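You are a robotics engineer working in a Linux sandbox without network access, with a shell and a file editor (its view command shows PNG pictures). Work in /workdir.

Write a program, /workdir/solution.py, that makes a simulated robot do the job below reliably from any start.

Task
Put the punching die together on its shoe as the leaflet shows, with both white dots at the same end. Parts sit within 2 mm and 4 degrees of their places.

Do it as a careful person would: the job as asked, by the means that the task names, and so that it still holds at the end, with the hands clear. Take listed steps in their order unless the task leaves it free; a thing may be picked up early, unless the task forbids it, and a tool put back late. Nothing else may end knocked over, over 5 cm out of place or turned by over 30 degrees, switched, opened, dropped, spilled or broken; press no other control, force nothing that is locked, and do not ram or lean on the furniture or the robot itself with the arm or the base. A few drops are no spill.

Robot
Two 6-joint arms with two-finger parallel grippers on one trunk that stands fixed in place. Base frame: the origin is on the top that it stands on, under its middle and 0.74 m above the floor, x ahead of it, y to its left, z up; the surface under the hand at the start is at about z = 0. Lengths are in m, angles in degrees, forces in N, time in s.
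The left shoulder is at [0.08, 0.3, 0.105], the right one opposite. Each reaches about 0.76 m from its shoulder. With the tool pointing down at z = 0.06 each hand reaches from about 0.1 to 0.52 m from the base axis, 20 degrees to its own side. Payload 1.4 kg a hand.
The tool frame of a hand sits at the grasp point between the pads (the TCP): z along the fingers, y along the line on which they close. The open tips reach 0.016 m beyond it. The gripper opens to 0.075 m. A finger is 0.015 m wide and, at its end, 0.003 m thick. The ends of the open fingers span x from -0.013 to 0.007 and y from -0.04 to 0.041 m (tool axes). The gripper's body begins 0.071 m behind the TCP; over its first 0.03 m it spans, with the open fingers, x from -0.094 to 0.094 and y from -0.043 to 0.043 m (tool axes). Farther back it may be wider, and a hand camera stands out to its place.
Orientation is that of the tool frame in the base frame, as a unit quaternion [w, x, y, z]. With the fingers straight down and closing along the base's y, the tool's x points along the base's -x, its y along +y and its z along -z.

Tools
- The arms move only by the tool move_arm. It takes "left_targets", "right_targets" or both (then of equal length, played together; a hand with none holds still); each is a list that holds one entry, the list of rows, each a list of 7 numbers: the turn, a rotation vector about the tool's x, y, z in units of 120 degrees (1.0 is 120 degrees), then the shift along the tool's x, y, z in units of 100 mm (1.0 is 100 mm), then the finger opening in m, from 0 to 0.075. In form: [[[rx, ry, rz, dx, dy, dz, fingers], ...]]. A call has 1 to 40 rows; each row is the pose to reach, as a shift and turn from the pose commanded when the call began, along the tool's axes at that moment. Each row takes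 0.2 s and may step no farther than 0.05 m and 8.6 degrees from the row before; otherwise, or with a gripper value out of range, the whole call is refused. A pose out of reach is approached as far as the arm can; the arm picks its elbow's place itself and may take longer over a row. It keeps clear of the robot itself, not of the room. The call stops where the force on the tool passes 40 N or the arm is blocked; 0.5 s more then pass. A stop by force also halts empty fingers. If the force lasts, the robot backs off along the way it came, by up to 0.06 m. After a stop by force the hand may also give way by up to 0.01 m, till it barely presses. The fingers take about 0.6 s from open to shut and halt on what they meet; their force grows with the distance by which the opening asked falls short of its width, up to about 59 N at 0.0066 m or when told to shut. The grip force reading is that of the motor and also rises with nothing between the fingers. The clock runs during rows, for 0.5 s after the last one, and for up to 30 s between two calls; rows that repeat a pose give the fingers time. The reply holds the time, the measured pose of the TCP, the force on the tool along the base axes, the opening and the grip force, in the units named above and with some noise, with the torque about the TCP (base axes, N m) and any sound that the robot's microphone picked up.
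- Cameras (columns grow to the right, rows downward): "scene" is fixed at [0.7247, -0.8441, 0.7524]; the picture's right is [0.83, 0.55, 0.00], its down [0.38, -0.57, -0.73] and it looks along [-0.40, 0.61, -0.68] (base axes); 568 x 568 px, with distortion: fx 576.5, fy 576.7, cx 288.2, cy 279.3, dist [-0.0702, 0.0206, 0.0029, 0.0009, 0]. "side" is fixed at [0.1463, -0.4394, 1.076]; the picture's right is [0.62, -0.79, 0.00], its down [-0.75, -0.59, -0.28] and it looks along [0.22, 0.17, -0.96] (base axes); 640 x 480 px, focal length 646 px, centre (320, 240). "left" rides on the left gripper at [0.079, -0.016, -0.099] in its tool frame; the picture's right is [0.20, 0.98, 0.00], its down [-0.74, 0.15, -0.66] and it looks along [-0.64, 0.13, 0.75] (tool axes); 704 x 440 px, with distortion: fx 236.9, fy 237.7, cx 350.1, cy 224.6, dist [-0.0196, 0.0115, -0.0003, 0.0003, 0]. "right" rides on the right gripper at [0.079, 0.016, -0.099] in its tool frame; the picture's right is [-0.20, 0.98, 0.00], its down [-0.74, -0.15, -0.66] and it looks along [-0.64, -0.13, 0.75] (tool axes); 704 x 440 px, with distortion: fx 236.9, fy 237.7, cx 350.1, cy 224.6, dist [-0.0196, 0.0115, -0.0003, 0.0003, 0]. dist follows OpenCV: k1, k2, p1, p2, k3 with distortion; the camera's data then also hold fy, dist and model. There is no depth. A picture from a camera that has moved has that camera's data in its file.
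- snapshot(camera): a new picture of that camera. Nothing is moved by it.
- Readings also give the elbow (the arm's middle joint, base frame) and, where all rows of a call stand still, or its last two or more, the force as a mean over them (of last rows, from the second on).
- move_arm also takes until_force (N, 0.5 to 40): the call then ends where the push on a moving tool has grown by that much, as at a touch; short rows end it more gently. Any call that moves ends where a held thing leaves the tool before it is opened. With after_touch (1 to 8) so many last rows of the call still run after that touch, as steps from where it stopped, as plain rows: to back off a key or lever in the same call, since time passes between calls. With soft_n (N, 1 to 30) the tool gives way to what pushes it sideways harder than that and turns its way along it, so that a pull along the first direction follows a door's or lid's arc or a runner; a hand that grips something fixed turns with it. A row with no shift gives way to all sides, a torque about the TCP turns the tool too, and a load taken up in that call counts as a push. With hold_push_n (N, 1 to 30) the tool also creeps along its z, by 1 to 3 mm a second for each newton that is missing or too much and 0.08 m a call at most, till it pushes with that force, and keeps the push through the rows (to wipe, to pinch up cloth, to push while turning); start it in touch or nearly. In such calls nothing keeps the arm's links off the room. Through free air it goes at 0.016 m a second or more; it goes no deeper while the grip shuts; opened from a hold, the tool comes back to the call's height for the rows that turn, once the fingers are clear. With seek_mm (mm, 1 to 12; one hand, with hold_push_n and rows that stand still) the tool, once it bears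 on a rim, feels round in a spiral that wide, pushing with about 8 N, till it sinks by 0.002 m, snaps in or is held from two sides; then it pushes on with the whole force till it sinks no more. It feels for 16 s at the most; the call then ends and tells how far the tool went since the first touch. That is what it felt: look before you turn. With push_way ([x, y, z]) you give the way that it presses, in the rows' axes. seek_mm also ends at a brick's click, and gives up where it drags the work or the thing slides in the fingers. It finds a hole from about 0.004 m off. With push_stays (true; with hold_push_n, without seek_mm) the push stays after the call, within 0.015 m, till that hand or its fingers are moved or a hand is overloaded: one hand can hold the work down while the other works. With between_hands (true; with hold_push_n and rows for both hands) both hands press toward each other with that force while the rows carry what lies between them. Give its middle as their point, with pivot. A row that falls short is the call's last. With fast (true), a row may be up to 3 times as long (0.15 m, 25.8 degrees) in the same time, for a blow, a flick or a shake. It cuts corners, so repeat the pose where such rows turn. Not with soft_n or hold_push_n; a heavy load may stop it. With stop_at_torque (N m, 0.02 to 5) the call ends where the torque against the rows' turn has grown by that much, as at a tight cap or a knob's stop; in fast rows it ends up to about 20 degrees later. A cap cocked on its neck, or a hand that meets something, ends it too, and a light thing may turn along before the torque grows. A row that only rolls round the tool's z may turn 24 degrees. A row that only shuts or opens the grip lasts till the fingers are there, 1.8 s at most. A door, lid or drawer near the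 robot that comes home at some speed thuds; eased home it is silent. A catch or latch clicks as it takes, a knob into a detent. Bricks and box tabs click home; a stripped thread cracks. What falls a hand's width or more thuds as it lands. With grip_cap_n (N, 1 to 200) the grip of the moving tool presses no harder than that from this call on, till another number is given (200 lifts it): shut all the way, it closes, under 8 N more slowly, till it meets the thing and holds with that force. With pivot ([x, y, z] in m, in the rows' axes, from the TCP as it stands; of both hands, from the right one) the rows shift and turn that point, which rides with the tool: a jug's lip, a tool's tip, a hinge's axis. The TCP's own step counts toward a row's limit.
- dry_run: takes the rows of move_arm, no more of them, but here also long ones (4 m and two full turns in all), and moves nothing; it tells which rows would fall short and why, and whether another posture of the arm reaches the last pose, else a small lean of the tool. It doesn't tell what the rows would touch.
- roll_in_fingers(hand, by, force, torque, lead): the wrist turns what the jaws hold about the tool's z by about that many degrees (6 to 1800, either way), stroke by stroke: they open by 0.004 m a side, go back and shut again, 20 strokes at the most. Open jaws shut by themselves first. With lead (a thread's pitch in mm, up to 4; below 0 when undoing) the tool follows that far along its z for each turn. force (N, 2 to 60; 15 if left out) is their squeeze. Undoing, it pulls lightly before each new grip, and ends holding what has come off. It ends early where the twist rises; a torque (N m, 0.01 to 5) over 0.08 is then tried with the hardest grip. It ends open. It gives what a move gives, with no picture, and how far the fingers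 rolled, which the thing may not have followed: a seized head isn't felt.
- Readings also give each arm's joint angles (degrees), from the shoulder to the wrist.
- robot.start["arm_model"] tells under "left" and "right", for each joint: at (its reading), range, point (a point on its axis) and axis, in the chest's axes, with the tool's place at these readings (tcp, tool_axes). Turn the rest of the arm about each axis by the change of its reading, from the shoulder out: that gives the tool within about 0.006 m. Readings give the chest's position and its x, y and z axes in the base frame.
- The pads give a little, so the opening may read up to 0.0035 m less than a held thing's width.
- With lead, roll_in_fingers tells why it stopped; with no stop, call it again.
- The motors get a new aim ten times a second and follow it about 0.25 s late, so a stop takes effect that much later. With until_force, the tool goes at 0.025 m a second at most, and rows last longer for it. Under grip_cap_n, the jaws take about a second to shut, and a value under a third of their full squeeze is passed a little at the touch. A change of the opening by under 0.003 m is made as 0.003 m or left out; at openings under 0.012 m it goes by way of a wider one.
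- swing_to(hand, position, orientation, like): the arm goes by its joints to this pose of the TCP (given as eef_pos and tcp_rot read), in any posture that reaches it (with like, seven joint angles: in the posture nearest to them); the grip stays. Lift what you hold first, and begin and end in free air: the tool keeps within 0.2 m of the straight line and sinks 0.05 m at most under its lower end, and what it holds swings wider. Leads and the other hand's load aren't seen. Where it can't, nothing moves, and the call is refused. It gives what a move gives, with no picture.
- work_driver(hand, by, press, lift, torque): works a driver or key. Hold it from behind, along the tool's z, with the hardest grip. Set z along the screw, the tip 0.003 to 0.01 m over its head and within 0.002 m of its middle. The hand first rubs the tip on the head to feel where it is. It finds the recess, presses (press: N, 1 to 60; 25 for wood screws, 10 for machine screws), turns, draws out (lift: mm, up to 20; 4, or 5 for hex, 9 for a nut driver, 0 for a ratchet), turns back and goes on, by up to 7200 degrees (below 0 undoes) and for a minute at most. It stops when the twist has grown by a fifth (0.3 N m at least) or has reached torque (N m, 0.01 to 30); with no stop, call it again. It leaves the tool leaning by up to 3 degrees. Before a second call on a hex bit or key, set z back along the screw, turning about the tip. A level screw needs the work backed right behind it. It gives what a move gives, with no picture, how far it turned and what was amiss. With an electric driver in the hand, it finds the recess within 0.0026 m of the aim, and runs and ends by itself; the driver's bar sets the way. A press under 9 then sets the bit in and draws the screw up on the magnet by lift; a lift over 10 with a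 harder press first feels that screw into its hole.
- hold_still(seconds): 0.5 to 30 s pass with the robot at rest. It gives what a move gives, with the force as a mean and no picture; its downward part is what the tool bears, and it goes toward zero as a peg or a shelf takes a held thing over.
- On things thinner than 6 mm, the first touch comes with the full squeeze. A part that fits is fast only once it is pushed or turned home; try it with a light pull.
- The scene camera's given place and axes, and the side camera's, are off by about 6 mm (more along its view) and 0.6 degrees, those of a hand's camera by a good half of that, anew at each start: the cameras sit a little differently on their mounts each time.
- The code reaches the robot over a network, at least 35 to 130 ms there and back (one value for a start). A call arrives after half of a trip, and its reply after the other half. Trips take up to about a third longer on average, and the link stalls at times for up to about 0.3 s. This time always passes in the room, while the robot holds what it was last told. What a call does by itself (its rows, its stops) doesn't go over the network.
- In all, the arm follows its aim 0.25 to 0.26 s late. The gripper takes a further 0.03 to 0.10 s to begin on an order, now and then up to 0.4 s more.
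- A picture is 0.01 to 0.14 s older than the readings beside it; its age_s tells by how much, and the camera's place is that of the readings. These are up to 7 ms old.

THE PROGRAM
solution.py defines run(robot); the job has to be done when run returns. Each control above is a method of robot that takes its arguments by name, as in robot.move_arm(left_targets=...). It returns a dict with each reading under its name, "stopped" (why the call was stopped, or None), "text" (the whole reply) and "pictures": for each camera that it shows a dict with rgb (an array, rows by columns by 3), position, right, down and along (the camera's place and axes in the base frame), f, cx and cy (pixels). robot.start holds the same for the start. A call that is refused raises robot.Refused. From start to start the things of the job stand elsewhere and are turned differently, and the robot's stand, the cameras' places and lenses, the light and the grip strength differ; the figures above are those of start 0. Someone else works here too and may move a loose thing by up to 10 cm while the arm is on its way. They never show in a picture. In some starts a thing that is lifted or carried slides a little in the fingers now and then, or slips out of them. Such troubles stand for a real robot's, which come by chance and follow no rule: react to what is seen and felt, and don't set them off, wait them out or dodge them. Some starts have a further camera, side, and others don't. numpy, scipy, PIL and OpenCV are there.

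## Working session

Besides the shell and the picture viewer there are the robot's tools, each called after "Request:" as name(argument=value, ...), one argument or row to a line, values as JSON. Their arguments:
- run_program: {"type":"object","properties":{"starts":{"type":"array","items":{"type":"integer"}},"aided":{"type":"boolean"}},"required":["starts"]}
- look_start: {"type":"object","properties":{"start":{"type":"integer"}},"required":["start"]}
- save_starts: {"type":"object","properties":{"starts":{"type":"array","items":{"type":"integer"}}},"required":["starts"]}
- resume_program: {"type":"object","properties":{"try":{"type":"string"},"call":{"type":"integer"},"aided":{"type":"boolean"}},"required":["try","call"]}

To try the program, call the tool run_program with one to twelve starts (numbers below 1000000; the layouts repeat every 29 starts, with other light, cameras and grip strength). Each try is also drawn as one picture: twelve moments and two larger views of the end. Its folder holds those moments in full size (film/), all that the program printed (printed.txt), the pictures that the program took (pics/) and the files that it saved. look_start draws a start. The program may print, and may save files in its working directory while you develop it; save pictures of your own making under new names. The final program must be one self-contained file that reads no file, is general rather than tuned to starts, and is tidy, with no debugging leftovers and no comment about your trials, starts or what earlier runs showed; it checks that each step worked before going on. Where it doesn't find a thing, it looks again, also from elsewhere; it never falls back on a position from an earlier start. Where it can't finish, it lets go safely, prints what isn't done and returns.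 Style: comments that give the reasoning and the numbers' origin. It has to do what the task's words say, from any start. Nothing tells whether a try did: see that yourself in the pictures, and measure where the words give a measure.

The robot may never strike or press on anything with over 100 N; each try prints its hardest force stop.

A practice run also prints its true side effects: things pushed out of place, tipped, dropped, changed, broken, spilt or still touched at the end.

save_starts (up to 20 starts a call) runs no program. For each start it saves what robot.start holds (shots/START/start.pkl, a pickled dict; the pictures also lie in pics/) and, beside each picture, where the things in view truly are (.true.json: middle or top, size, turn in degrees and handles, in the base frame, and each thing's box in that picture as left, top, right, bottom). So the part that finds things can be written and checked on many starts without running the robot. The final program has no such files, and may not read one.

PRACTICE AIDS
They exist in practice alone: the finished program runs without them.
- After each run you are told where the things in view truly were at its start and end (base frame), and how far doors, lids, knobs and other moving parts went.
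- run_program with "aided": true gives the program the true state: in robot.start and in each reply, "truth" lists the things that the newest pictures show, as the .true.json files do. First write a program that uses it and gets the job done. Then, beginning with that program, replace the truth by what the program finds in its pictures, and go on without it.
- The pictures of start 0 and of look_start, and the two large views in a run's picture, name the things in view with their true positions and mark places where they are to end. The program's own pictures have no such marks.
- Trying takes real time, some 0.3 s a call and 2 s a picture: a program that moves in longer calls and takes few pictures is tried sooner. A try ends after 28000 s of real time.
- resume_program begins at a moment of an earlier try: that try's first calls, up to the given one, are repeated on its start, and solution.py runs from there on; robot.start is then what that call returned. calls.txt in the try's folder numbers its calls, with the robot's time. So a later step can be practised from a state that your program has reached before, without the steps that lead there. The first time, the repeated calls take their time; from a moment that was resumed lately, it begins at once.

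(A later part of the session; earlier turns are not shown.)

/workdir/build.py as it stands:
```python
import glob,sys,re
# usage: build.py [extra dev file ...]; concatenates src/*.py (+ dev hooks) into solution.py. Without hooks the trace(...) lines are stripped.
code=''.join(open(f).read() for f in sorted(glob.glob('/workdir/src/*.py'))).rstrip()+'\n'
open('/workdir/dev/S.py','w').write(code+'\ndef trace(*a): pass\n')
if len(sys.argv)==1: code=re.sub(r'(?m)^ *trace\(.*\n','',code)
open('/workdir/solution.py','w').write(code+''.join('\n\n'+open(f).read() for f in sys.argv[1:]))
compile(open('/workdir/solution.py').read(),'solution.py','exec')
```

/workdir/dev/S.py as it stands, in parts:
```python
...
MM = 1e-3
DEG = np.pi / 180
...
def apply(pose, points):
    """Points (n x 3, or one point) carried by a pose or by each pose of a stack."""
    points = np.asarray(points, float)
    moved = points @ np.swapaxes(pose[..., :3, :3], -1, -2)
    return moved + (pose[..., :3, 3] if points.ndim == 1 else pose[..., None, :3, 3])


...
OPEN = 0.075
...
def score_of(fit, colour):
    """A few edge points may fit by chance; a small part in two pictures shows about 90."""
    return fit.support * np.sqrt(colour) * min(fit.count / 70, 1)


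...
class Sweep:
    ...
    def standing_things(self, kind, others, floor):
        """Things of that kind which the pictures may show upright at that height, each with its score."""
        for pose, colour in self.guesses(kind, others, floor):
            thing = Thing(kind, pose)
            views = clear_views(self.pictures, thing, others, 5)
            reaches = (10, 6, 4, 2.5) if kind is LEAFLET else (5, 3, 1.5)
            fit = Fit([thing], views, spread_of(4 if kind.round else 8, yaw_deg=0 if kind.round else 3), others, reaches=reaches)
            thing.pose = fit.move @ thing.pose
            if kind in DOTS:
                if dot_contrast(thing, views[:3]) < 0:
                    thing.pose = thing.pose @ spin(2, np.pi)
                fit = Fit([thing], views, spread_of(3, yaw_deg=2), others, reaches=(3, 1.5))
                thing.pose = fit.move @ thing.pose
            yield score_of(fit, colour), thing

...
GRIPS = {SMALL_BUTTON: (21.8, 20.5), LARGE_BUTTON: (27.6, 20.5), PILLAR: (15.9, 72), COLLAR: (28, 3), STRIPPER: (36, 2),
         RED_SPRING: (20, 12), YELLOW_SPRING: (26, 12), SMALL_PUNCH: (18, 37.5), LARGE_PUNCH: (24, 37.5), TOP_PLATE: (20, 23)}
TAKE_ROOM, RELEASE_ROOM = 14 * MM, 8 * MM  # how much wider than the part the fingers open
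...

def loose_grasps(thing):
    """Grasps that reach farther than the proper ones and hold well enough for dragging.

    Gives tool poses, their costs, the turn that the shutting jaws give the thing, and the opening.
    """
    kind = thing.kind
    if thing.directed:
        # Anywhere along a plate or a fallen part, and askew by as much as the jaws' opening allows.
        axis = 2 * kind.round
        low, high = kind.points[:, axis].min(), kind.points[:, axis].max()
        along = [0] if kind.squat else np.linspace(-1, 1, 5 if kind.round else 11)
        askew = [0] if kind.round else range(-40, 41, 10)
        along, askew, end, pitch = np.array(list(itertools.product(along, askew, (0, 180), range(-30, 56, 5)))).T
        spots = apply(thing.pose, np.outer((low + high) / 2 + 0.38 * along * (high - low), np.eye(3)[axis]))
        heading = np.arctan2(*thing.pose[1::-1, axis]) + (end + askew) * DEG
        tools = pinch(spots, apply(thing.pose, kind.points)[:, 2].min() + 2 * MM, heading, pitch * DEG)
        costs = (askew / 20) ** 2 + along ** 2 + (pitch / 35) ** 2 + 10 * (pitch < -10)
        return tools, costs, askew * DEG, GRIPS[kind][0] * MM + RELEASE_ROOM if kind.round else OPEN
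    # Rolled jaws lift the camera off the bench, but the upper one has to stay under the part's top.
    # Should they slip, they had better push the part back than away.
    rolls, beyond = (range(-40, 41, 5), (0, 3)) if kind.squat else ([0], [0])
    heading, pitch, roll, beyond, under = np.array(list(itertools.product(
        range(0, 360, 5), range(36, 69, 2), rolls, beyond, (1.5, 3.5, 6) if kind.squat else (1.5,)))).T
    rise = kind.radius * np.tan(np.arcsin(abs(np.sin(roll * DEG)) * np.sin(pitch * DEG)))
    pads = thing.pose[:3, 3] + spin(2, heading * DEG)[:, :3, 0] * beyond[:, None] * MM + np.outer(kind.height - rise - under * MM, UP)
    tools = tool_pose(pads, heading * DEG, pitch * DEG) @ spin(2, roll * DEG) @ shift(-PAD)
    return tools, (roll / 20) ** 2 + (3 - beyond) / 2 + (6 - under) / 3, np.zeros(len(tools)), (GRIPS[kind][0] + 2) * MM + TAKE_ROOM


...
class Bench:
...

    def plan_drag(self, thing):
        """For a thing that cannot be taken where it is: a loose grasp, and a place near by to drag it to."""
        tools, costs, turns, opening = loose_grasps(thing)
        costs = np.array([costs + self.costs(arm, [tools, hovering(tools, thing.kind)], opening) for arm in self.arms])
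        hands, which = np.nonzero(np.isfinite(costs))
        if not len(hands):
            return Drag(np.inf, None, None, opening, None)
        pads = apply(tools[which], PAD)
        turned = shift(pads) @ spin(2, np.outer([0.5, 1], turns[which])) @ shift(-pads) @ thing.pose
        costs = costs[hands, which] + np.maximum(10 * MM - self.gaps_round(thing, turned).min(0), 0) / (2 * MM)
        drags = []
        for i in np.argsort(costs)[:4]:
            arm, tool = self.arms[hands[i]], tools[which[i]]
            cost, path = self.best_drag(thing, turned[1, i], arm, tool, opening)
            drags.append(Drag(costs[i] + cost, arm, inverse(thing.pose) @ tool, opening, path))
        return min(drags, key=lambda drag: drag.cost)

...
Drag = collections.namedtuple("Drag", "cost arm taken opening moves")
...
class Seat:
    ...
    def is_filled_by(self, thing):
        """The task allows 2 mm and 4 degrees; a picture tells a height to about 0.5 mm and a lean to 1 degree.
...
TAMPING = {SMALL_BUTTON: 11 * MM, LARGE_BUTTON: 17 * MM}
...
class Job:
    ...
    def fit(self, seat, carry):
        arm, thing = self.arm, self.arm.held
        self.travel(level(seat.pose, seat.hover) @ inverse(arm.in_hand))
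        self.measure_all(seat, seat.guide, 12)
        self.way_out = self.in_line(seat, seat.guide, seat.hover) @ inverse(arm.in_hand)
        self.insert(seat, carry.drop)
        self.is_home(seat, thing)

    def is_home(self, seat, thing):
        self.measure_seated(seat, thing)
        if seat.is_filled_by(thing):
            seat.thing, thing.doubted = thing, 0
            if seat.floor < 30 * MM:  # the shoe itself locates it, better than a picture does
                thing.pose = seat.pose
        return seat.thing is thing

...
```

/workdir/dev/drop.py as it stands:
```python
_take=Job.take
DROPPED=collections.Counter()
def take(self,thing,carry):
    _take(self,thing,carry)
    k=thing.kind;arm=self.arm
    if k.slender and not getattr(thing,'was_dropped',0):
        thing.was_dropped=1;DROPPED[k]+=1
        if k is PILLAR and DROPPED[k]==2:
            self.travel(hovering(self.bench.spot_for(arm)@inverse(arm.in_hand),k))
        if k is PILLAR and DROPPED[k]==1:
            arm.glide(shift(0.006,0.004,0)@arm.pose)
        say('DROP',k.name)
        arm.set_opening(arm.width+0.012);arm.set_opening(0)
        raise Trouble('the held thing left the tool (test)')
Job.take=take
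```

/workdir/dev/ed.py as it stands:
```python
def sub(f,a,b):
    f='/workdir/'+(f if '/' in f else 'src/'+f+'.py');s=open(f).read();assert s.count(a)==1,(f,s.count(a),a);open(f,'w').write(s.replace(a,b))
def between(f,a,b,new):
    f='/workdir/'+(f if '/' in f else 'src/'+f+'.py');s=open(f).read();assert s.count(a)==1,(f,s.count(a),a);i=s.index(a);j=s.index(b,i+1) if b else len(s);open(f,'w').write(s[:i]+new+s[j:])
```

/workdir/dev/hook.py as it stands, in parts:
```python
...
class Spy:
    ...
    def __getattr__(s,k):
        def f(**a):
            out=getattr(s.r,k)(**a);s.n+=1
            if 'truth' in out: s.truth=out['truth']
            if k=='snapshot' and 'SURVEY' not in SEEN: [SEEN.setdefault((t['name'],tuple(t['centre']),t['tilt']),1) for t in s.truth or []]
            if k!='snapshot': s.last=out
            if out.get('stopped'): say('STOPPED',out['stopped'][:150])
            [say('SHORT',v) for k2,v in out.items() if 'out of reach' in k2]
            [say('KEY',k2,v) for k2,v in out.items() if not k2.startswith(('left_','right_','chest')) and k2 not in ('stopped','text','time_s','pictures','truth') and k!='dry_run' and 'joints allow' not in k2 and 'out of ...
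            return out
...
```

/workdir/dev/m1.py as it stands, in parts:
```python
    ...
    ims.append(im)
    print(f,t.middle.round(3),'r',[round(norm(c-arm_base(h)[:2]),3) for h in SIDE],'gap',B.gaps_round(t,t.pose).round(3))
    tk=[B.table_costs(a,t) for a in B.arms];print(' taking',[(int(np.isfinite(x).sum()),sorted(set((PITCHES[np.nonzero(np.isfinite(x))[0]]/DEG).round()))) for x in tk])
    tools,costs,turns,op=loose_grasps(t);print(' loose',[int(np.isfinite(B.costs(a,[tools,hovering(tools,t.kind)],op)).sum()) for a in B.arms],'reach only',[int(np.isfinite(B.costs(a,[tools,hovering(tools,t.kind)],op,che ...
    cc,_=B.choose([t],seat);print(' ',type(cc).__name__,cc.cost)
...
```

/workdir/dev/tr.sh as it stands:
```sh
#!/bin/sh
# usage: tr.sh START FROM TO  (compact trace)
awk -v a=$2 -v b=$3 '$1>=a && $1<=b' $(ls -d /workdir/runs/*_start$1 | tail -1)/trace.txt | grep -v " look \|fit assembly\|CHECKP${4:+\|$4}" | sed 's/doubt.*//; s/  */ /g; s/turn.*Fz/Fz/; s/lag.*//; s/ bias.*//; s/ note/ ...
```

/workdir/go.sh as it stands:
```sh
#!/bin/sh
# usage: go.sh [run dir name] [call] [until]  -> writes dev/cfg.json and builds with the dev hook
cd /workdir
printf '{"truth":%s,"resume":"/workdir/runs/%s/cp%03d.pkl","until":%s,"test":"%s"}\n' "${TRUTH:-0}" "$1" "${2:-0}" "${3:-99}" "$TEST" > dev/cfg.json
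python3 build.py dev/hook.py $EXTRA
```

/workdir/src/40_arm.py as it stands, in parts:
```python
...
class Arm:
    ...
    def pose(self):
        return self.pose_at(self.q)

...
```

```bash
cd /workdir && cat > dev/x2.py <<'E'
from ed import *
sub('80_job','''        if seat.is_filled_by(thing):
            seat.thing, thing.doubted = thing, 0
''','''        # The fingertips may have met the shoe before a button was home, so at the least sign of that it is tamped.
        doubtful = thing.kind in TAMPING and not seat.helped and thing.pose[2, 3] > seat.floor + 0.6 * MM
        if seat.is_filled_by(thing) and not doubtful:
            seat.thing, thing.doubted = thing, 0
''')
sub('65_find','''                thing.pose = fit.move @ thing.pose
                yield score_of(fit, colour), thing

    def find(''','''                sunk = apply(fit.move @ thing.pose, kind.points)[:, 2].min() < floor - 1.5 * MM
                thing.pose = (fits[0] if sunk else fit).move @ thing.pose
                yield score_of(fit, colour), thing

    def find(''')
sub('70_plan','''def loose_grasps(thing):''','''def loose_grasps(thing, askew):''')
sub('70_plan','''    Gives tool poses, their costs, the turn that the shutting jaws give the thing, and the opening.
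''','''    Gives tool poses, their costs, the turn that the shutting jaws give the thing, and the opening.
    Grasps askew leave more choice of the hand's heading, but take wider jaws.
''')
sub('70_plan','''        # Anywhere along a plate or a fallen part, and askew by as much as the jaws' opening allows.
''','''        # Anywhere along a plate or a fallen part.
        opening = GRIPS[kind][0] * MM + RELEASE_ROOM + 14 * MM * askew if kind.round else OPEN
''')
sub('70_plan','''        askew = [0] if kind.round else range(-40, 41, 10)
        along, askew, end, pitch = np.array(list(itertools.product(along, askew, (0, 180), range(-30, 56, 5)))).T
''','''        skews = range(-40, 41, 10) if askew or not kind.round else [0]
        along, skew, end, pitch = np.array(list(itertools.product(along, skews, (0, 180), range(-30, 56, 5)))).T
''')
sub('70_plan','''(end + askew) * DEG''','''(end + skew) * DEG''')
sub('70_plan','''        costs = (askew / 20) ** 2 + along ** 2 + (pitch / 35) ** 2 + 10 * (pitch < -10)
        return tools, costs, askew * DEG, GRIPS[kind][0] * MM + RELEASE_ROOM if kind.round else OPEN
''','''        return tools, (skew / 20) ** 2 + along ** 2 + (pitch / 35) ** 2 + 10 * (pitch < -10), skew * DEG, opening
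''')
sub('70_plan','''    def plan_drag(self, thing):
''','''    def plan_drag(self, thing, askew=False):
''')
sub('70_plan','''loose_grasps(thing)
''','''loose_grasps(thing, askew)
''')
sub('70_plan','''            return Drag(np.inf, None, None, opening, None)
''','''            return self.plan_drag(thing, True) if thing.fallen and not askew else Drag(np.inf, None, None, opening, None)
''')
E
cd dev && python3 x2.py && cd .. && ./go.sh none 0 && cd dev && sed -i 's/loose_grasps(t)/loose_grasps(t,True)/; s/^    print(f,t.middle/    t.pose[2,3]+=max(-apply(t.pose,t.kind.points)[:,2].min(),0)\n    print(f,t.middle/' m1.py && python3 m1.py 026_start383/cp197 026_start386/cp345 026_start393/cp477
```

```text
026_start383/cp197 [0.402 0.08  0.009] r [np.float64(0.511), np.float64(0.407)] gap 0.004
 taking [(0, []), (4, [np.float64(-60.0), np.float64(-55.0), np.float64(-50.0), np.float64(-45.0)])]
 loose [175, 379] reach only [293, 582]
  Carry 22.557761531886648
026_start386/cp345 [ 0.331 -0.01   0.008] r [np.float64(0.397), np.float64(0.412)] gap -0.002
 taking [(0, []), (0, [])]
 loose [0, 0] reach only [802, 747]
  Carry inf
026_start393/cp477 [0.157 0.271 0.011] r [np.float64(0.58), np.float64(0.101)] gap 0.038
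 taking [(0, []), (0, [])]
 loose [0, 15] reach only [157, 461]
  Drag 6.205707962843322
```

```bash
cd /workdir && rm -rf src_v7 && cp -r src src_v7 && ./go.sh none 0 && grep -c "drop.py\|was_dropped" solution.py; cat dev/cfg.json; cat dev/tries.py; df -h /workdir | tail -1; du -sh runs
```

```text
0
{"truth":0,"resume":"/workdir/runs/none/cp000.pkl","until":99,"test":""}
import sys,glob,re,collections,numpy as np
R=collections.defaultdict(list)
for pre in sys.argv[1:]:
  for f in sorted(glob.glob('/workdir/runs/%s*/trace.txt'%pre)):
    kind=None;seq=[];out=[];pitch=0
    for l in open(f):
        m=re.search(r'PLAN (\w+ ?[a-z]*) -?\d+ at.*pitch (-?\d+)',l)
        if m: kind=m[1];pitch=m[2];out.append('| %s p%s:'%(kind.replace(' ','')[:9],pitch))
        m=re.search(r'try (\d+) ',l)
        if m:
            if m[1]=='0': out.append('1')
            else: out[-1]=str(int(m[1])+1)
        m=re.search(r' press (\d\d) ',l)
        if m and kind=='pillar' and out[-1][0]!='P': out.append('P')
        if 'TROUBLE' in l: out.append('T')
    print(f.split('/')[-2][-3:],' '.join(out).replace(': ',':').replace('button','b').replace('small','s').replace('large','l').replace('| ','|'))
/dev/vda        252G   15G   67G  19% /
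13G	runs
```

Request:
run_program(
  starts=[406,407,408,409,410,412,414,415],
)

```text
start 406: the program ran to its end; ended at 706 s after 350 calls; force stops 0; side effects: none; picture: runs/031_start406/film.png
truly, at the start (base frame, m): die shoe middle [0.54, -0.189, 0.012], turned -48.0 degrees; guide pillar middle [0.17, 0.0, 0.06], turned -45.0 degrees; spacer collar middle [0.493, -0.292, 0.007], turned -57.0 degrees; guide pillar middle [0.21, -0.04, 0.06], turned -45.0 degrees; spacer collar middle [0.462, -0.254, 0.007], turned 63.0 degrees; small die button middle [0.433, -0.104, 0.014], turned 80.0 degrees; red die spring middle [0.467, -0.445, 0.014], turned -73.0 degrees; small punch middle [0.343, -0.283, 0.023], turned -146.0 degrees; large die button middle [0.427, -0.381, 0.014], turned 85.0 degrees; yellow die spring middle [0.561, -0.461, 0.014], turned 54.0 degrees; large punch middle [0.403, -0.29, 0.023], turned -77.0 degrees; stripper plate middle [0.352, -0.018, 0.006], turned -7.0 degrees; top plate middle [0.411, -0.516, 0.023], turned 144.0 degrees; spotting blue tin middle [0.339, 0.339, 0.03], turned -45.0 degrees; leaflet middle [0.614, 0.003, 0.133], turned -49.0 degrees
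truly, at the end (base frame, m): die shoe middle [0.54, -0.189, 0.012], turned -48.0 degrees; guide pillar middle [0.59, -0.244, 0.061], turned -113.0 degrees; guide pillar middle [0.49, -0.134, 0.061], turned -82.0 degrees; spacer collar middle [0.59, -0.244, 0.031], turned 64.0 degrees; small die button middle [0.523, -0.17, 0.02], turned 63.0 degrees; red die spring middle [0.523, -0.171, 0.062], turned -40.0 degrees; small punch middle [0.343, -0.283, 0.023], turned -146.0 degrees; large die button middle [0.556, -0.207, 0.019], turned 107.0 degrees; yellow die spring middle [0.561, -0.461, 0.014], turned 54.0 degrees; large punch middle [0.403, -0.29, 0.023], turned -77.0 degrees; stripper plate middle [0.54, -0.189, 0.044], turned -48.0 degrees; top plate middle [0.411, -0.516, 0.023], turned 144.0 degrees; spotting blue tin middle [0.339, 0.339, 0.03], turned -45.0 degrees
Not done: there is no way to bring the red spring to its place
calls 350 real 736 MB 332

start 407: the program ran to its end; ended at 781 s after 405 calls; force stops 0; side effects: none; picture: runs/031_start407/film.png
truly, at the start (base frame, m): die shoe middle [0.373, -0.141, 0.012], turned 144.0 degrees; guide pillar middle [0.134, 0.035, 0.06], turned -45.0 degrees; spacer collar middle [0.372, -0.309, 0.007], turned 136.0 degrees; guide pillar middle [0.175, -0.005, 0.06], turned -45.0 degrees; spacer collar middle [0.524, -0.266, 0.007], turned -144.0 degrees; small die button middle [0.512, -0.452, 0.014], turned 179.0 degrees; red die spring middle [0.477, -0.366, 0.014], turned -165.0 degrees; small punch middle [0.185, -0.061, 0.023], turned -157.0 degrees; large die button middle [0.648, -0.416, 0.014], turned -46.0 degrees; yellow die spring middle [0.451, -0.308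, 0.014], turned 119.0 degrees; large punch middle [0.273, -0.182, 0.023], turned 45.0 degrees; stripper plate middle [0.281, 0.185, 0.006], turned -174.0 degrees; top plate middle [0.633, -0.281, 0.023], turned -50.0 degrees; spotting blue tin middle [0.304, 0.375, 0.03], turned -45.0 degrees; leaflet middle [0.641, 0.008, 0.133], turned -44.0 degrees
truly, at the end (base frame, m): die shoe middle [0.373, -0.141, 0.012], turned 144.0 degrees; guide pillar middle [0.313, -0.098, 0.061], turned -91.0 degrees; spacer collar middle [0.433, -0.184, 0.031], turned 150.0 degrees; guide pillar middle [0.433, -0.184, 0.061], turned -101.0 degrees; small die button middle [0.393, -0.156, 0.019], turned -136.0 degrees; red die spring middle [0.394, -0.156, 0.06], turned -112.0 degrees; small punch middle [0.393, -0.156, 0.062], turned 167.0 degrees; large die button middle [0.352, -0.127, 0.019], turned 2.0 degrees; yellow die spring middle [0.353, -0.127, 0.06], turned 143.0 degrees; stripper plate middle [0.373, -0.141, 0.044], turned 145.0 degrees; top plate middle [0.373, -0.141, 0.108], turned -35.0 degrees; spotting blue tin middle [0.304, 0.375, 0.03], turned -45.0 degrees
calls 405 real 887 MB 330

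start 408: the program ran to its end; ended at 796 s after 406 calls; force stops 0; side effects: none; picture: runs/031_start408/film.png
truly, at the start (base frame, m): die shoe middle [0.39, -0.094, 0.012], turned -35.0 degrees; guide pillar middle [0.099, 0.071, 0.06], turned -45.0 degrees; spacer collar middle [0.278, -0.17, 0.007], turned 58.0 degrees; guide pillar middle [0.139, 0.03, 0.06], turned -45.0 degrees; spacer collar middle [0.586, -0.307, 0.007], turned 81.0 degrees; small die button middle [0.428, -0.425, 0.014], turned 23.0 degrees; red die spring middle [0.506, -0.195, 0.014], turned -119.0 degrees; small punch middle [0.146, -0.105, 0.023], turned 177.0 degrees; large die button middle [0.42, -0.29, 0.014], turned -175.0 degrees; yellow die spring middle [0.308, -0.231, 0.014], turned 57.0 degrees; large punch middle [0.249, -0.307, 0.023], turned -128.0 degrees; stripper plate middle [0.206, 0.102, 0.006], turned 109.0 degrees; top plate middle [0.748, -0.306, 0.023], turned -57.0 degrees; spotting blue tin middle [0.269, 0.41, 0.03], turned -45.0 degrees; leaflet middle [0.552, 0.047, 0.133], turned -38.0 degrees
truly, at the end (base frame, m): die shoe middle [0.39, -0.094, 0.012], turned -35.0 degrees; guide pillar middle [0.329, -0.051, 0.061], turned -79.0 degrees; spacer collar middle [0.329, -0.051, 0.031], turned 76.0 degrees; guide pillar middle [0.45, -0.136, 0.061], turned -91.0 degrees; spacer collar middle [0.45, -0.136, 0.031], turned 107.0 degrees; small die button middle [0.369, -0.079, 0.019], turned 78.0 degrees; red die spring middle [0.37, -0.079, 0.06], turned -92.0 degrees; small punch middle [0.37, -0.079, 0.062], turned 152.0 degrees; large die button middle [0.41, -0.108, 0.019], turned -153.0 degrees; yellow die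 spring middle [0.411, -0.108, 0.06], turned 114.0 degrees; large punch middle [0.411, -0.108, 0.062], turned -94.0 degrees; stripper plate middle [0.39, -0.094, 0.044], turned -35.0 degrees; top plate middle [0.39, -0.093, 0.108], turned -35.0 degrees; spotting blue tin middle [0.269, 0.41, 0.03], turned -45.0 degrees
calls 406 real 914 MB 323

start 409: the program ran to its end; ended at 3235 s after 1464 calls; force stops 0; side effects: none; picture: runs/031_start409/film.png
truly, at the start (base frame, m): die shoe middle [0.358, -0.123, 0.012], turned -44.0 degrees; guide pillar middle [0.099, 0.071, 0.06], turned -45.0 degrees; spacer collar middle [0.276, -0.185, 0.007], turned 101.0 degrees; guide pillar middle [0.139, 0.03, 0.06], turned -45.0 degrees; spacer collar middle [0.264, -0.404, 0.007], turned 28.0 degrees; small die button middle [0.503, -0.243, 0.014], turned -88.0 degrees; red die spring middle [0.545, -0.286, 0.014], turned -171.0 degrees; small punch middle [0.157, -0.033, 0.023], turned -87.0 degrees; large die button middle [0.349, -0.24, 0.014], turned -78.0 degrees; yellow die spring middle [0.561, -0.509, 0.014], turned -8.0 degrees; large punch middle [0.212, -0.209, 0.023], turned 166.0 degrees; stripper plate middle [0.208, 0.163, 0.006], turned -88.0 degrees; top plate middle [0.427, -0.035, 0.023], turned 142.0 degrees; spotting blue tin middle [0.269, 0.41, 0.03], turned -45.0 degrees; leaflet middle [0.621, 0.005, 0.133], turned -42.0 degrees
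truly, at the end (base frame, m): die shoe middle [0.358, -0.122, 0.012], turned -44.0 degrees; guide pillar middle [0.41, -0.174, 0.061], turned -11.0 degrees; spacer collar middle [0.304, -0.07, 0.031], turned 117.0 degrees; guide pillar middle [0.304, -0.069, 0.061], turned -77.0 degrees; spacer collar middle [0.41, -0.174, 0.031], turned 73.0 degrees; small die button middle [0.34, -0.105, 0.019], turned -47.0 degrees; red die spring middle [0.34, -0.104, 0.06], turned -136.0 degrees; small punch middle [0.34, -0.104, 0.062], turned -132.0 degrees; large die button middle [0.376, -0.14, 0.019], turned -61.0 degrees; yellow die spring middle [0.376, -0.139, 0.06], turned 59.0 degrees; large punch middle [0.375, -0.139, 0.062], turned -169.0 degrees; stripper plate middle [0.357, -0.121, 0.044], turned -45.0 degrees; top plate middle [0.298, -0.236, 0.023], turned 140.0 degrees; spotting blue tin middle [0.269, 0.41, 0.03], turned -45.0 degrees
Not done: it has taken three times as long as it should
calls 1464 real 7439 MB 572

start 410: the program ran to its end; ended at 817 s after 439 calls; force stops 0; side effects: none; picture: runs/031_start410/film.png
truly, at the start (base frame, m): die shoe middle [0.402, -0.129, 0.012], turned -37.0 degrees; guide pillar middle [0.099, 0.071, 0.06], turned -45.0 degrees; spacer collar middle [0.499, -0.078, 0.007], turned 160.0 degrees; guide pillar middle [0.139, 0.03, 0.06], turned -45.0 degrees; spacer collar middle [0.345, -0.214, 0.007], turned 29.0 degrees; small die button middle [0.379, -0.372, 0.014], turned -1.0 degrees; red die spring middle [0.669, -0.334, 0.014], turned -164.0 degrees; small punch middle [0.058, -0.069, 0.023], turned -9.0 degrees; large die button middle [0.215, -0.295, 0.014], turned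 2.0 degrees; yellow die spring middle [0.54, -0.185, 0.014], turned -169.0 degrees; large punch middle [0.145, -0.253, 0.023], turned -124.0 degrees; stripper plate middle [0.237, 0.227, 0.006], turned -10.0 degrees; top plate middle [0.519, -0.375, 0.023], turned -123.0 degrees; spotting blue tin middle [0.269, 0.41, 0.03], turned -45.0 degrees; leaflet middle [0.633, -0.005, 0.133], turned -49.0 degrees
truly, at the end (base frame, m): die shoe middle [0.402, -0.129, 0.012], turned -37.0 degrees; guide pillar middle [0.461, -0.174, 0.061], turned -112.0 degrees; spacer collar middle [0.461, -0.174, 0.031], turned 155.0 degrees; guide pillar middle [0.343, -0.085, 0.061], turned -82.0 degrees; spacer collar middle [0.343, -0.085, 0.031], turned 58.0 degrees; small die button middle [0.382, -0.114, 0.019], turned 43.0 degrees; red die spring middle [0.382, -0.114, 0.06], turned -140.0 degrees; small punch middle [0.382, -0.114, 0.062], turned -96.0 degrees; large die button middle [0.422, -0.144, 0.019], turned 46.0 degrees; yellow die spring middle [0.422, -0.144, 0.06], turned -126.0 degrees; stripper plate middle [0.402, -0.129, 0.044], turned -37.0 degrees; top plate middle [0.402, -0.129, 0.108], turned -37.0 degrees; spotting blue tin middle [0.269, 0.41, 0.03], turned -45.0 degrees
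calls 439 real 902 MB 326

start 412: the program ran to its end; ended at 949 s after 517 calls; force stops 0; side effects: none; picture: runs/031_start412/film.png
truly, at the start (base frame, m): die shoe middle [0.306, -0.204, 0.012], turned 78.0 degrees; guide pillar middle [0.134, 0.035, 0.06], turned -45.0 degrees; spacer collar middle [0.513, -0.243, 0.007], turned -106.0 degrees; guide pillar middle [0.175, -0.005, 0.06], turned -45.0 degrees; spacer collar middle [0.645, -0.447, 0.007], turned 10.0 degrees; small die button middle [0.565, -0.36, 0.014], turned -76.0 degrees; red die spring middle [0.406, -0.357, 0.014], turned -154.0 degrees; small punch middle [0.122, -0.051, 0.023], turned 168.0 degrees; large die button middle [0.473, -0.136, 0.014], turned 92.0 degrees; yellow die spring middle [0.523, -0.399, 0.014], turned -5.0 degrees; large punch middle [0.191, -0.129, 0.023], turned -34.0 degrees; stripper plate middle [0.297, 0.197, 0.006], turned -164.0 degrees; top plate middle [0.614, -0.239, 0.023], turned -53.0 degrees; spotting blue tin middle [0.304, 0.375, 0.03], turned -45.0 degrees; leaflet middle [0.651, -0.031, 0.133], turned -44.0 degrees
truly, at the end (base frame, m): die shoe middle [0.306, -0.204, 0.012], turned 78.0 degrees; guide pillar middle [0.29, -0.276, 0.061], turned -116.0 degrees; spacer collar middle [0.29, -0.276, 0.031], turned -109.0 degrees; guide pillar middle [0.321, -0.132, 0.061], turned -77.0 degrees; spacer collar middle [0.321, -0.132, 0.031], turned 58.0 degrees; small die button middle [0.3, -0.229, 0.019], turned -46.0 degrees; red die spring middle [0.3, -0.228, 0.06], turned -130.0 degrees; small punch middle [0.3, -0.228, 0.062], turned 105.0 degrees; large die button middle [0.311, -0.18, 0.019],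 turned 100.0 degrees; yellow die spring middle [0.31, -0.179, 0.06], turned 72.0 degrees; large punch middle [0.311, -0.179, 0.062], turned -77.0 degrees; stripper plate middle [0.305, -0.204, 0.044], turned 78.0 degrees; top plate middle [0.306, -0.204, 0.108], turned -102.0 degrees; spotting blue tin middle [0.304, 0.375, 0.03], turned -45.0 degrees
calls 517 real 1158 MB 325

start 414: the program ran to its end; ended at 731 s after 384 calls; force stops 0; side effects: none; picture: runs/031_start414/film.png
truly, at the start (base frame, m): die shoe middle [0.361, 0.193, 0.012], turned 171.0 degrees; guide pillar middle [0.27, 0.53, 0.06], turned -90.0 degrees; spacer collar middle [0.282, -0.068, 0.007], turned 47.0 degrees; guide pillar middle [0.27, 0.473, 0.06], turned -90.0 degrees; spacer collar middle [0.149, 0.069, 0.007], turned 164.0 degrees; small die button middle [0.222, 0.197, 0.014], turned 171.0 degrees; red die spring middle [0.181, 0.206, 0.014], turned 71.0 degrees; small punch middle [0.304, 0.467, 0.023], turned 44.0 degrees; large die button middle [0.416, 0.084, 0.014], turned -110.0 degrees; yellow die spring middle [0.336, 0.039, 0.014], turned -51.0 degrees; large punch middle [0.212, 0.25, 0.023], turned 99.0 degrees; stripper plate middle [0.421, 0.563, 0.006], turned 116.0 degrees; top plate middle [0.282, -0.154, 0.023], turned -169.0 degrees; strip stock carton middle [0.63, -0.28, 0.035], turned -94.0 degrees
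truly, at the end (base frame, m): die shoe middle [0.361, 0.193, 0.012], turned 171.0 degrees; guide pillar middle [0.435, 0.181, 0.061], turned -149.0 degrees; spacer collar middle [0.435, 0.181, 0.031], turned 88.0 degrees; guide pillar middle [0.289, 0.204, 0.061], turned -149.0 degrees; spacer collar middle [0.289, 0.205, 0.031], turned -144.0 degrees; small die button middle [0.386, 0.189, 0.019], turned -178.0 degrees; red die spring middle [0.387, 0.189, 0.06], turned 72.0 degrees; small punch middle [0.387, 0.189, 0.062], turned -5.0 degrees; large die button middle [0.337, 0.197, 0.019], turned -100.0 degrees; yellow die spring middle [0.337, 0.197, 0.06], turned -31.0 degrees; large punch middle [0.338, 0.197, 0.062], turned 79.0 degrees; stripper plate middle [0.362, 0.193, 0.044], turned 171.0 degrees; top plate middle [0.361, 0.193, 0.108], turned 171.0 degrees; leaflet middle [0.598, 0.22, 0.133], turned -93.0 degrees; strip stock carton middle [0.63, -0.28, 0.035], turned -94.0 degrees
calls 384 real 805 MB 326

start 415: the program ran to its end; ended at 1009 s after 540 calls; force stops 0; side effects: none; picture: runs/031_start415/film.png
truly, at the start (base frame, m): die shoe middle [0.484, -0.18, 0.012], turned -51.0 degrees; guide pillar middle [0.17, 0.0, 0.06], turned -45.0 degrees; spacer collar middle [0.543, -0.421, 0.007], turned -73.0 degrees; guide pillar middle [0.21, -0.04, 0.06], turned -45.0 degrees; spacer collar middle [0.345, -0.284, 0.007], turned -174.0 degrees; small die button middle [0.286, -0.273, 0.014], turned 133.0 degrees; red die spring middle [0.672, -0.417, 0.014], turned -75.0 degrees; small punch middle [0.212, -0.303, 0.023], turned 158.0 degrees; large die button middle [0.695, -0.347, 0.014], turned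 81.0 degrees; yellow die spring middle [0.437, -0.291, 0.014], turned 21.0 degrees; large punch middle [0.341, -0.2, 0.023], turned -45.0 degrees; stripper plate middle [0.328, 0.01, 0.006], turned 176.0 degrees; top plate middle [0.42, -0.487, 0.023], turned -69.0 degrees; spotting blue tin middle [0.339, 0.339, 0.03], turned -45.0 degrees; leaflet middle [0.603, 0.007, 0.133], turned -45.0 degrees
truly, at the end (base frame, m): die shoe middle [0.484, -0.18, 0.012], turned -51.0 degrees; guide pillar middle [0.53, -0.237, 0.061], turned -126.0 degrees; spacer collar middle [0.53, -0.237, 0.031], turned -43.0 degrees; guide pillar middle [0.437, -0.122, 0.061], turned -85.0 degrees; spacer collar middle [0.437, -0.122, 0.031], turned -155.0 degrees; small die button middle [0.468, -0.16, 0.019], turned 152.0 degrees; red die spring middle [0.467, -0.16, 0.06], turned -43.0 degrees; small punch middle [0.468, -0.16, 0.062], turned -152.0 degrees; large die button middle [0.499, -0.199, 0.019], turned 91.0 degrees; yellow die spring middle [0.499, -0.199, 0.06], turned -22.0 degrees; large punch middle [0.5, -0.199, 0.062], turned -55.0 degrees; stripper plate middle [0.483, -0.18, 0.044], turned -51.0 degrees; top plate middle [0.483, -0.18, 0.108], turned -51.0 degrees; spotting blue tin middle [0.339, 0.339, 0.03], turned -45.0 degrees
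calls 540 real 1162 MB 325
```

```bash
cd /workdir; python3 dev/tries.py 031 | cut -c1-330; grep -c "SHORT\|aim afresh\|KEY" runs/031_*/trace.txt; grep -h "SHORT\|KEY" runs/031_*/trace.txt | cut -c1-150 | head; echo; dev/tr.sh 406 300 360
```

```text
406 |sbutt p15:1 |lbutt p20:1 |pillar p15:1 |pillar p30:1 |collar p20:1 |collar p30:1 |stripperp p35:1 |redspring p15:1 T T T T |redspring p-60:T
407 |sbutt p10:1 |lbutt p30:1 |pillar p10:1 |pillar p10:1 |collar p15:1 |collar p15:1 |stripperp p25:1 |redspring p10:1 |yellowspr p10:1 |spunc p10:1 1 |lpunc p10:1 1 |topplate p25:T |topplate p35:T |topplate p35:|topplate p10:1
408 |sbutt p10:1 |lbutt p10:1 |pillar p10:1 |pillar p10:1 |collar p15:1 |collar p20:1 |stripperp p10:1 |redspring p10:1 |yellowspr p5:2 |spunc p10:1 1 |lpunc p10:1 1 |topplate p55:|topplate p15:1
409 |sbutt p10:1 |lbutt p10:1 |pillar p10:1 |pillar p5:1 |collar p15:1 |collar p15:1 |stripperp p10:2 |redspring p10:1 |yellowspr p20:4 |spunc p10:1 3 |lpunc p10:1 1 |topplate p10:12 T |topplate p10:12 T |topplate p10:12 T |topplate p10:12 T |topplate p10:12 T |topplate p10:12 T |topplate p10:12 T |topplate p10:12 T |topplate p1
410 |sbutt p10:1 |lbutt p10:1 |pillar p10:1 |pillar p15:1 |collar p15:1 |collar p15:1 |stripperp p5:|stripperp p15:1 |redspring p40:|redspring p10:1 |yellowspr p15:1 |spunc p0:1 1 |lpunc p-5:T |lpunc p10:1 1 |topplate p15:1
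412 |sbutt p15:1 |lbutt p10:1 |pillar p10:1 |pillar p10:7 |collar p15:1 |collar p35:1 |stripperp p5:|stripperp p5:2 |redspring p10:1 |yellowspr p10:3 |spunc p10:2 5 |lpunc p10:1 2 |topplate p25:1
414 |sbutt p10:1 |lbutt p10:1 |pillar p15:1 |pillar p10:1 |collar p15:1 |collar p15:1 |stripperp p5:1 |redspring p10:1 |yellowspr p10:1 |spunc p10:1 1 |lpunc p10:1 1 |topplate p20:1
415 |sbutt p10:1 |lbutt p40:|lbutt p10:1 |pillar p10:T |pillar p10:T |pillar p10:12 T |pillar p10:1 |pillar p20:1 |collar p15:1 |collar p20:1 |stripperp p-10:1 |redspring p40:|redspring p10:1 |yellowspr p10:1 |spunc p10:1 1 |lpunc p15:1 1 |topplate p20:1
runs/031_start406/trace.txt:104
runs/031_start407/trace.txt:97
runs/031_start408/trace.txt:95
runs/031_start409/trace.txt:422
runs/031_start410/trace.txt:99
runs/031_start412/trace.txt:118
runs/031_start414/trace.txt:89
runs/031_start415/trace.txt:132
4 KEY taken 
6 KEY taken 
8 KEY taken 
10 KEY taken 
12 KEY taken 
15 KEY taken 
17 KEY taken 
19 KEY taken 
21 KEY taken 
23 KEY taken 

300 KEY taken 
301 travel right [34 20 81 70 2 27] err [-0.7 -1.1 -0.7]
302 KEY taken 
302 fit best 2 of 18 red spring sup 0.90 n 6 x [-0.0 -0.0 0.8] [-8.5 -3.5 -0.0] -0.03 
302 fit best 7 of 18 red spring sup 0.60 n 17 x [0.0 0.0 -9.5] [1.1 -2.7 0.0] 0.01 
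302 fit best 6 of 18 red spring sup 0.41 n 52 x [-0.0 0.0 0.1] [8.9 12.5 0.0] 0.16 
302 fit best 15 of 18 red spring sup 0.60 n 24 x [-0.0 0.0 0.1] [15.5 -0.3 0.0] 0.05 
302 fit best 6 of 18 red spring sup 0.62 n 18 x [-0.0 -0.0 1.1] [-3.0 5.8 0.0] -0.01 
302 fit best 0 of 1 red spring sup 0.71 n 59 x [0.1 0.2 -0.0] [0.2 -0.0 -0.6] 0.01 
302 fit best 0 of 1 red spring sup 0.44 n 57 x [0.3 0.2 0.0] [0.1 -0.2 0.9] 0.02 
302 fit best 0 of 2 red spring sup 0.44 n 57 x [0.3 0.2 0.0] [0.1 -0.2 0.9] 0.02 
302 fit best 0 of 1 red spring sup 0.85 n 66 x [10.8 -0.4 0.0] [-0.8 2.1 0.9] -0.11 
302 fit best 0 of 1 red spring sup 0.65 n 53 x [0.2 0.3 -0.0] [0.2 -0.1 0.3] -0.03 
302 search red spring [0.45 -0.11] 0.52U[525 -174 61] 0.51U[525 -174 61] 0.39U[524 -175 63] t 636
303 travel right [2 35 61 61 -11 -18] err [0.2 0.0 -0.8]
304 KEY taken 
305 travel right [19 34 62 61 8 25] err [-1.6 -0.8 -2.5]
306 KEY taken 
306 fit best 10 of 18 red spring sup 0.53 n 22 x [0.0 0.0 -0.4] [-0.2 -14.5 0.0] 0.05 
306 fit best 16 of 18 red spring sup 0.91 n 18 x [0.0 0.0 -8.3] [3.9 -4.3 0.0] 0.00 
306 fit best 8 of 18 red spring sup 0.55 n 77 x [0.0 0.0 3.2] [13.5 -3.3 -0.0] 0.01 
306 fit best 7 of 18 red spring sup 0.91 n 19 x [0.0 0.0 -8.3] [6.7 -5.1 0.0] 0.01 
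306 fit best 0 of 1 red spring sup 0.37 n 80 x [0.1 0.1 0.0] [0.1 -0.1 1.4] 0.03 
306 fit best 1 of 2 red spring sup 0.42 n 101 x [0.1 0.1 -0.0] [0.1 -0.0 -2.3] -0.10 
306 fit best 0 of 1 red spring sup 0.81 n 90 x [12.5 -1.1 -0.0] [-0.2 2.7 1.1] -0.20 
306 fit best 0 of 1 red spring sup 0.47 n 70 x [0.1 -0.4 -0.0] [-0.2 -0.0 -0.4] 0.05 
306 fit best 0 of 2 red spring sup 0.47 n 70 x [0.1 -0.4 -0.0] [-0.2 -0.0 -0.4] 0.05 
306 fit best 0 of 1 red spring sup 0.83 n 78 x [11.6 -2.3 -0.0] [1.0 1.0 1.1] -0.22 
306 fit best 0 of 1 red spring sup 0.71 n 59 x [0.1 0.2 -0.0] [0.2 -0.0 -0.6] 0.01 
306 search red spring [0.60 -0.19] 0.41U[525 -174 61] 0.32U[524 -175 63] 0.27L[581 -198 35] t 647
307 travel right [-15 11 93 67 -6 -21] err [-1.9 0.6 -0.4]
308 KEY taken 
309 travel right [4 11 93 67 2 28] err [1.1 0.9 0.8]
310 KEY taken 
310 fit best 11 of 18 red spring sup 0.51 n 22 x [0.0 0.0 -0.4] [5.9 -15.1 0.0] 0.06 
310 fit best 3 of 18 red spring sup 0.68 n 8 x [0.0 -0.0 -1.0] [-0.5 -2.1 -0.0] 0.00 
310 fit best 8 of 18 red spring sup 0.42 n 68 x [-0.0 -0.0 -1.7] [-11.0 4.2 0.0] 0.00 
310 fit best 13 of 18 red spring sup 0.70 n 7 x [0.0 0.0 -1.1] [0.3 -2.3 -0.0] 0.00 
310 fit best 0 of 1 red spring sup 0.37 n 80 x [0.1 0.1 0.0] [0.1 -0.1 1.4] 0.03 
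310 fit best 1 of 2 red spring sup 0.42 n 101 x [0.1 0.1 -0.0] [0.0 -0.0 -2.3] -0.10 
310 fit best 0 of 1 red spring sup 0.81 n 90 x [12.5 -1.1 -0.0] [-0.2 2.7 1.1] -0.20 
310 fit best 0 of 1 red spring sup 0.47 n 70 x [0.1 -0.4 -0.0] [-0.1 -0.0 -0.4] 0.05 
310 fit best 0 of 2 red spring sup 0.47 n 70 x [0.1 -0.4 -0.0] [-0.1 -0.0 -0.4] 0.05 
310 fit best 0 of 1 red spring sup 0.83 n 78 x [11.6 -2.3 -0.0] [1.1 1.0 1.1] -0.22 
310 fit best 0 of 1 red spring sup 0.65 n 53 x [0.2 0.3 -0.0] [0.2 -0.1 0.3] -0.03 
310 search red spring [0.45 -0.33] 0.41U[525 -174 61] 0.30U[524 -175 63] 0.13L[553 -192 59] t 657
311 travel right [-25 -15 82 81 0 0] err [-0.9 -0.1 1.9]
312 travel left [-33 20 81 71 -3 -28] err [0.6 -0.9 1.2]
313 KEY taken 
314 travel left [-13 8 98 53 12 19] err [0.7 1.9 -0.2]
315 KEY taken 
315 fit best 0 of 1 red spring sup 0.37 n 80 x [0.1 0.1 0.0] [0.1 -0.1 1.4] 0.03 
315 fit best 1 of 2 red spring sup 0.42 n 101 x [0.1 0.1 -0.0] [0.1 -0.0 -2.3] -0.10 
315 fit best 0 of 1 red spring sup 0.81 n 90 x [12.5 -1.1 -0.0] [-0.2 2.7 1.1] -0.20 
315 fit best 0 of 1 red spring sup 0.47 n 70 x [0.1 -0.4 -0.0] [-0.1 -0.0 -0.4] 0.05 
315 fit best 0 of 2 red spring sup 0.47 n 70 x [0.1 -0.4 -0.0] [-0.1 -0.0 -0.4] 0.05 
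315 fit best 0 of 1 red spring sup 0.83 n 78 x [11.5 -2.3 -0.0] [1.1 1.0 1.1] -0.21 
315 fit best 0 of 1 red spring sup 0.51 n 50 x [0.3 0.3 -0.0] [0.2 -0.1 0.2] -0.00 
315 fit best 0 of 2 red spring sup 0.51 n 50 x [0.3 0.3 -0.0] [0.2 -0.1 0.2] -0.00 
315 fit best 0 of 1 red spring sup 0.89 n 56 x [10.5 0.1 0.0] [-0.9 0.9 0.8] -0.12 
315 search red spring [0.45 0.11] t 669
316 travel left [25 -15 82 81 0 0] err [0.7 1.3 0.4]
317 travel right [34 -16 118 69 -7 -27] err [-0.4 -1.6 0.1]
318 KEY taken 
319 travel right [64 -17 119 69 3 33] err [0.4 0.4 -0.7]
320 KEY taken 
320 fit best 0 of 1 red spring sup 0.51 n 50 x [0.2 0.3 -0.0] [0.2 -0.1 0.2] -0.01 
320 fit best 0 of 2 red spring sup 0.51 n 50 x [0.2 0.3 -0.0] [0.2 -0.1 0.2] -0.01 
320 fit best 0 of 1 red spring sup 0.89 n 56 x [10.5 0.1 0.0] [-0.9 1.0 0.8] -0.12 
320 fit best 0 of 1 red spring sup 0.64 n 37 x [0.1 0.1 0.0] [0.0 0.0 2.1] 0.00 
320 search red spring [0.22 -0.11] 0.43U[525 -174 62] t 678
321 travel right [-27 -15 118 69 -6 -27] err [-0.8 -0.2 -0.6]
322 KEY taken 
323 travel right [3 -15 118 69 3 32] err [1.3 0.7 -0.2]
324 KEY taken 
324 fit best 0 of 1 red spring sup 0.55 n 37 x [0.1 0.1 -0.0] [0.0 -0.0 1.4] 0.03 
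324 fit best 0 of 2 red spring sup 0.55 n 37 x [0.1 0.1 -0.0] [0.0 -0.0 1.4] 0.03 
324 fit best 0 of 1 red spring sup 0.75 n 38 x [2.8 3.7 0.0] [-0.7 0.6 0.3] -0.03 
324 fit best 0 of 1 red spring sup 0.65 n 36 x [0.1 0.1 0.0] [0.0 0.0 2.1] 0.01 
324 search red spring [0.22 -0.33] 0.55U[526 -173 62] 0.48U[526 -173 62] t 686
325 travel right [-41 29 68 74 -5 -19] err [-0.8 -0.6 -0.1]
326 KEY taken 
327 travel right [-25 28 69 73 2 26] err [0.7 1.1 -0.7]
328 KEY taken 
328 fit best 0 of 1 red spring sup 0.56 n 37 x [0.1 0.1 0.0] [0.0 -0.0 1.4] 0.03 
328 fit best 0 of 2 red spring sup 0.56 n 37 x [0.1 0.1 0.0] [0.0 -0.0 1.4] 0.03 
328 fit best 0 of 1 red spring sup 0.75 n 38 x [2.8 3.7 0.0] [-0.7 0.6 0.4] -0.03 
328 fit best 0 of 1 red spring sup 0.64 n 37 x [0.1 0.1 0.0] [-0.0 0.0 2.1] -0.00 
328 search red spring [0.45 -0.55] 0.55U[526 -173 62] 0.48U[526 -173 62] t 693
329 travel right [-25 -15 82 81 0 0] err [-0.6 0.8 0.2]
330 travel left [-63 -17 119 70 -3 -34] err [-0.2 -0.3 1.2]
331 KEY taken 
332 travel left [-33 -16 118 70 6 25] err [-1.2 1.4 -1.2]
333 KEY taken 
333 fit best 0 of 1 red spring sup 0.55 n 37 x [0.1 0.1 -0.0] [0.0 -0.0 1.4] 0.03 
333 fit best 0 of 2 red spring sup 0.55 n 37 x [0.1 0.1 -0.0] [0.0 -0.0 1.4] 0.03 
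333 fit best 0 of 1 red spring sup 0.75 n 38 x [2.8 3.6 0.0] [-0.8 0.6 0.4] -0.03 
333 search red spring [0.22 0.11] 0.31U[526 -173 62] t 703
334 travel left [25 -15 82 81 0 0] err [0.7 0.2 0.5]
335 travel right [-71 -9 112 67 -6 -24] err [-0.8 -0.6 -0.0]
336 KEY taken 
337 travel right [-45 -9 113 67 3 31] err [0.9 0.1 0.3]
338 KEY taken 
338 search red spring [0.22 -0.55] t 712
339 travel right [-25 -15 82 81 0 0] err [-1.2 0.0 1.8]
340 travel left [-8 -1 107 52 -11 -31] err [-2.8 -1.5 -2.0]
341 KEY taken 
342 travel left [15 -15 82 81 0 -0] err [-1.2 0.1 1.7]
343 KEY taken 
343 search red spring [0.45 0.33] t 720
344 travel left [-3 -15 118 70 -5 -34] err [1.2 -0.6 -1.3]
345 KEY taken 
346 travel left [26 -15 118 70 4 24] err [-1.4 0.4 1.7]
347 KEY taken 
347 search red spring [0.22 0.33] t 727
347 search red spring [0.45 0.55] t 727
348 travel left [76 -21 123 58 12 25] err [-1.0 1.4 -0.6]
349 KEY taken 
349 search red spring [0.22 0.55] t 732
349 PLAN red spring -25 at [0.59 -0.20] right cost inf pitch -60 drop 0 t 734
349 TROUBLE hopeless there is no way to bring the red spring to its place
350 travel left [25 -15 82 81 0 0] err [1.2 -0.5 0.5]
```

```bash
cd /workdir && sed -i "s/'stopped','text','time_s','pictures','truth'/'stopped','text','time_s','pictures','truth','taken'/" dev/hook.py && sed -i '/KEY taken/d' runs/031_*/trace.txt && grep -c "SHORT\|aim afresh\|KEY" runs/031_*/trace.txt | tr '\n' ' '; grep -h "SHORT\|KEY\|afresh" runs/031_*/trace.txt | cut -c1-130 | head -8; n=$(grep "PLAN red" runs/031_start406/trace.txt | head -1 | cut -d' ' -f1); dev/tr.sh 406 $((n+8)) 299 "fit best.*of 18\|travel\|fit best 0 of [12] red\|fit best 1 of 2" | head -70
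```

```text
runs/031_start406/trace.txt:0 runs/031_start407/trace.txt:0 runs/031_start408/trace.txt:0 runs/031_start409/trace.txt:0 runs/031_start410/trace.txt:0 runs/031_start412/trace.txt:1 runs/031_start414/trace.txt:0 runs/031_start415/trace.txt:0 501   note aim afresh [ 0.05  0.3  -0.33  0.76  0.1   0.08]
251 glide z40.1 rtz [-0.0 0.5 0.8] Fz -4
253 inhand 0 red spring [-0.1 -0.1 -0.0] [0.1 0.1 0.1] ev [50 46 39 36 23] sup 0.76 n 82
253 fit guide stripper plate sup 0.64 n 259 x [0.0 0.0 -0.1] [0.2 0.0 0.0] 0.01 
254 down z54.0 rtz [0.1 -0.4 0.1] Fz 2
255 inhand 0 red spring [-0.0 -0.1 0.0] [0.1 -0.0 -0.1] ev [51 48 40 37 22] sup 0.77 n 82
255 fit guide stripper plate sup 0.61 n 234  [0.2 0.0 -0.0] -0.01 
256 down z52.5 rtz [-0.6 -0.4 -1.1] Fz -1
257 push z47.5 rtz [-0.5 0.6 -0.4] Fz 3
258 push z44.8 rtz [0.1 -0.5 1.4] Fz 4
258 aside 1.3
258 try 0 offset [0. 0.] tried [-0.68 0.46] deep 2.8
259 fit swung red spring sup 0.64 n 53 x [0.0 -0.3 -0.0] [0.0 0.0 0.0] 0.03 
259 fit guide stripper plate sup 0.56 n 229  [0.0 -0.0 -0.0] -0.03 
259 depth [2.63] off [0.26 0.53]
260 push z44.8 rtz [0.2 -0.6 2.0] Fz -2
261 press -1 z66.9 F [-7 -1 -3] 
262 press -1 z71.5 F [-11 -3 -3] 
264 glide z88.1 rtz [0.1 0.8 2.1] Fz -4
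265 proud 2.8 lean 11.8 support 0.79
265 TROUBLE the red spring is not where it was | width 28.4 tool [525 -173 103]
271 search red spring [0.53 -0.17] 0.48U[525 -174 61] 0.37U[524 -175 63] 0.22L[593 -184 35] t 571
274 proud 2.9 lean 12.1 support 0.78
274 TROUBLE the red spring is not where it was | width 28.0 tool [524 -173 102]
280 search red spring [0.53 -0.17] 0.49U[525 -174 61] 0.38U[524 -175 63] 0.22L[548 -188 59] t 590
283 proud 2.9 lean 12.2 support 0.72
283 TROUBLE the red spring is not where it was | width 28.0 tool [527 -171 101]
289 search red spring [0.53 -0.17] 0.47U[525 -174 61] 0.36U[524 -175 63] 0.20L[548 -188 59] t 608
292 proud 2.7 lean 12.4 support 0.8
292 TROUBLE the red spring is not where it was | width 28.0 tool [528 -173 106]
298 search red spring [0.53 -0.17] 0.49U[525 -174 61] 0.37U[524 -175 63] 0.21L[548 -188 59] t 626
```

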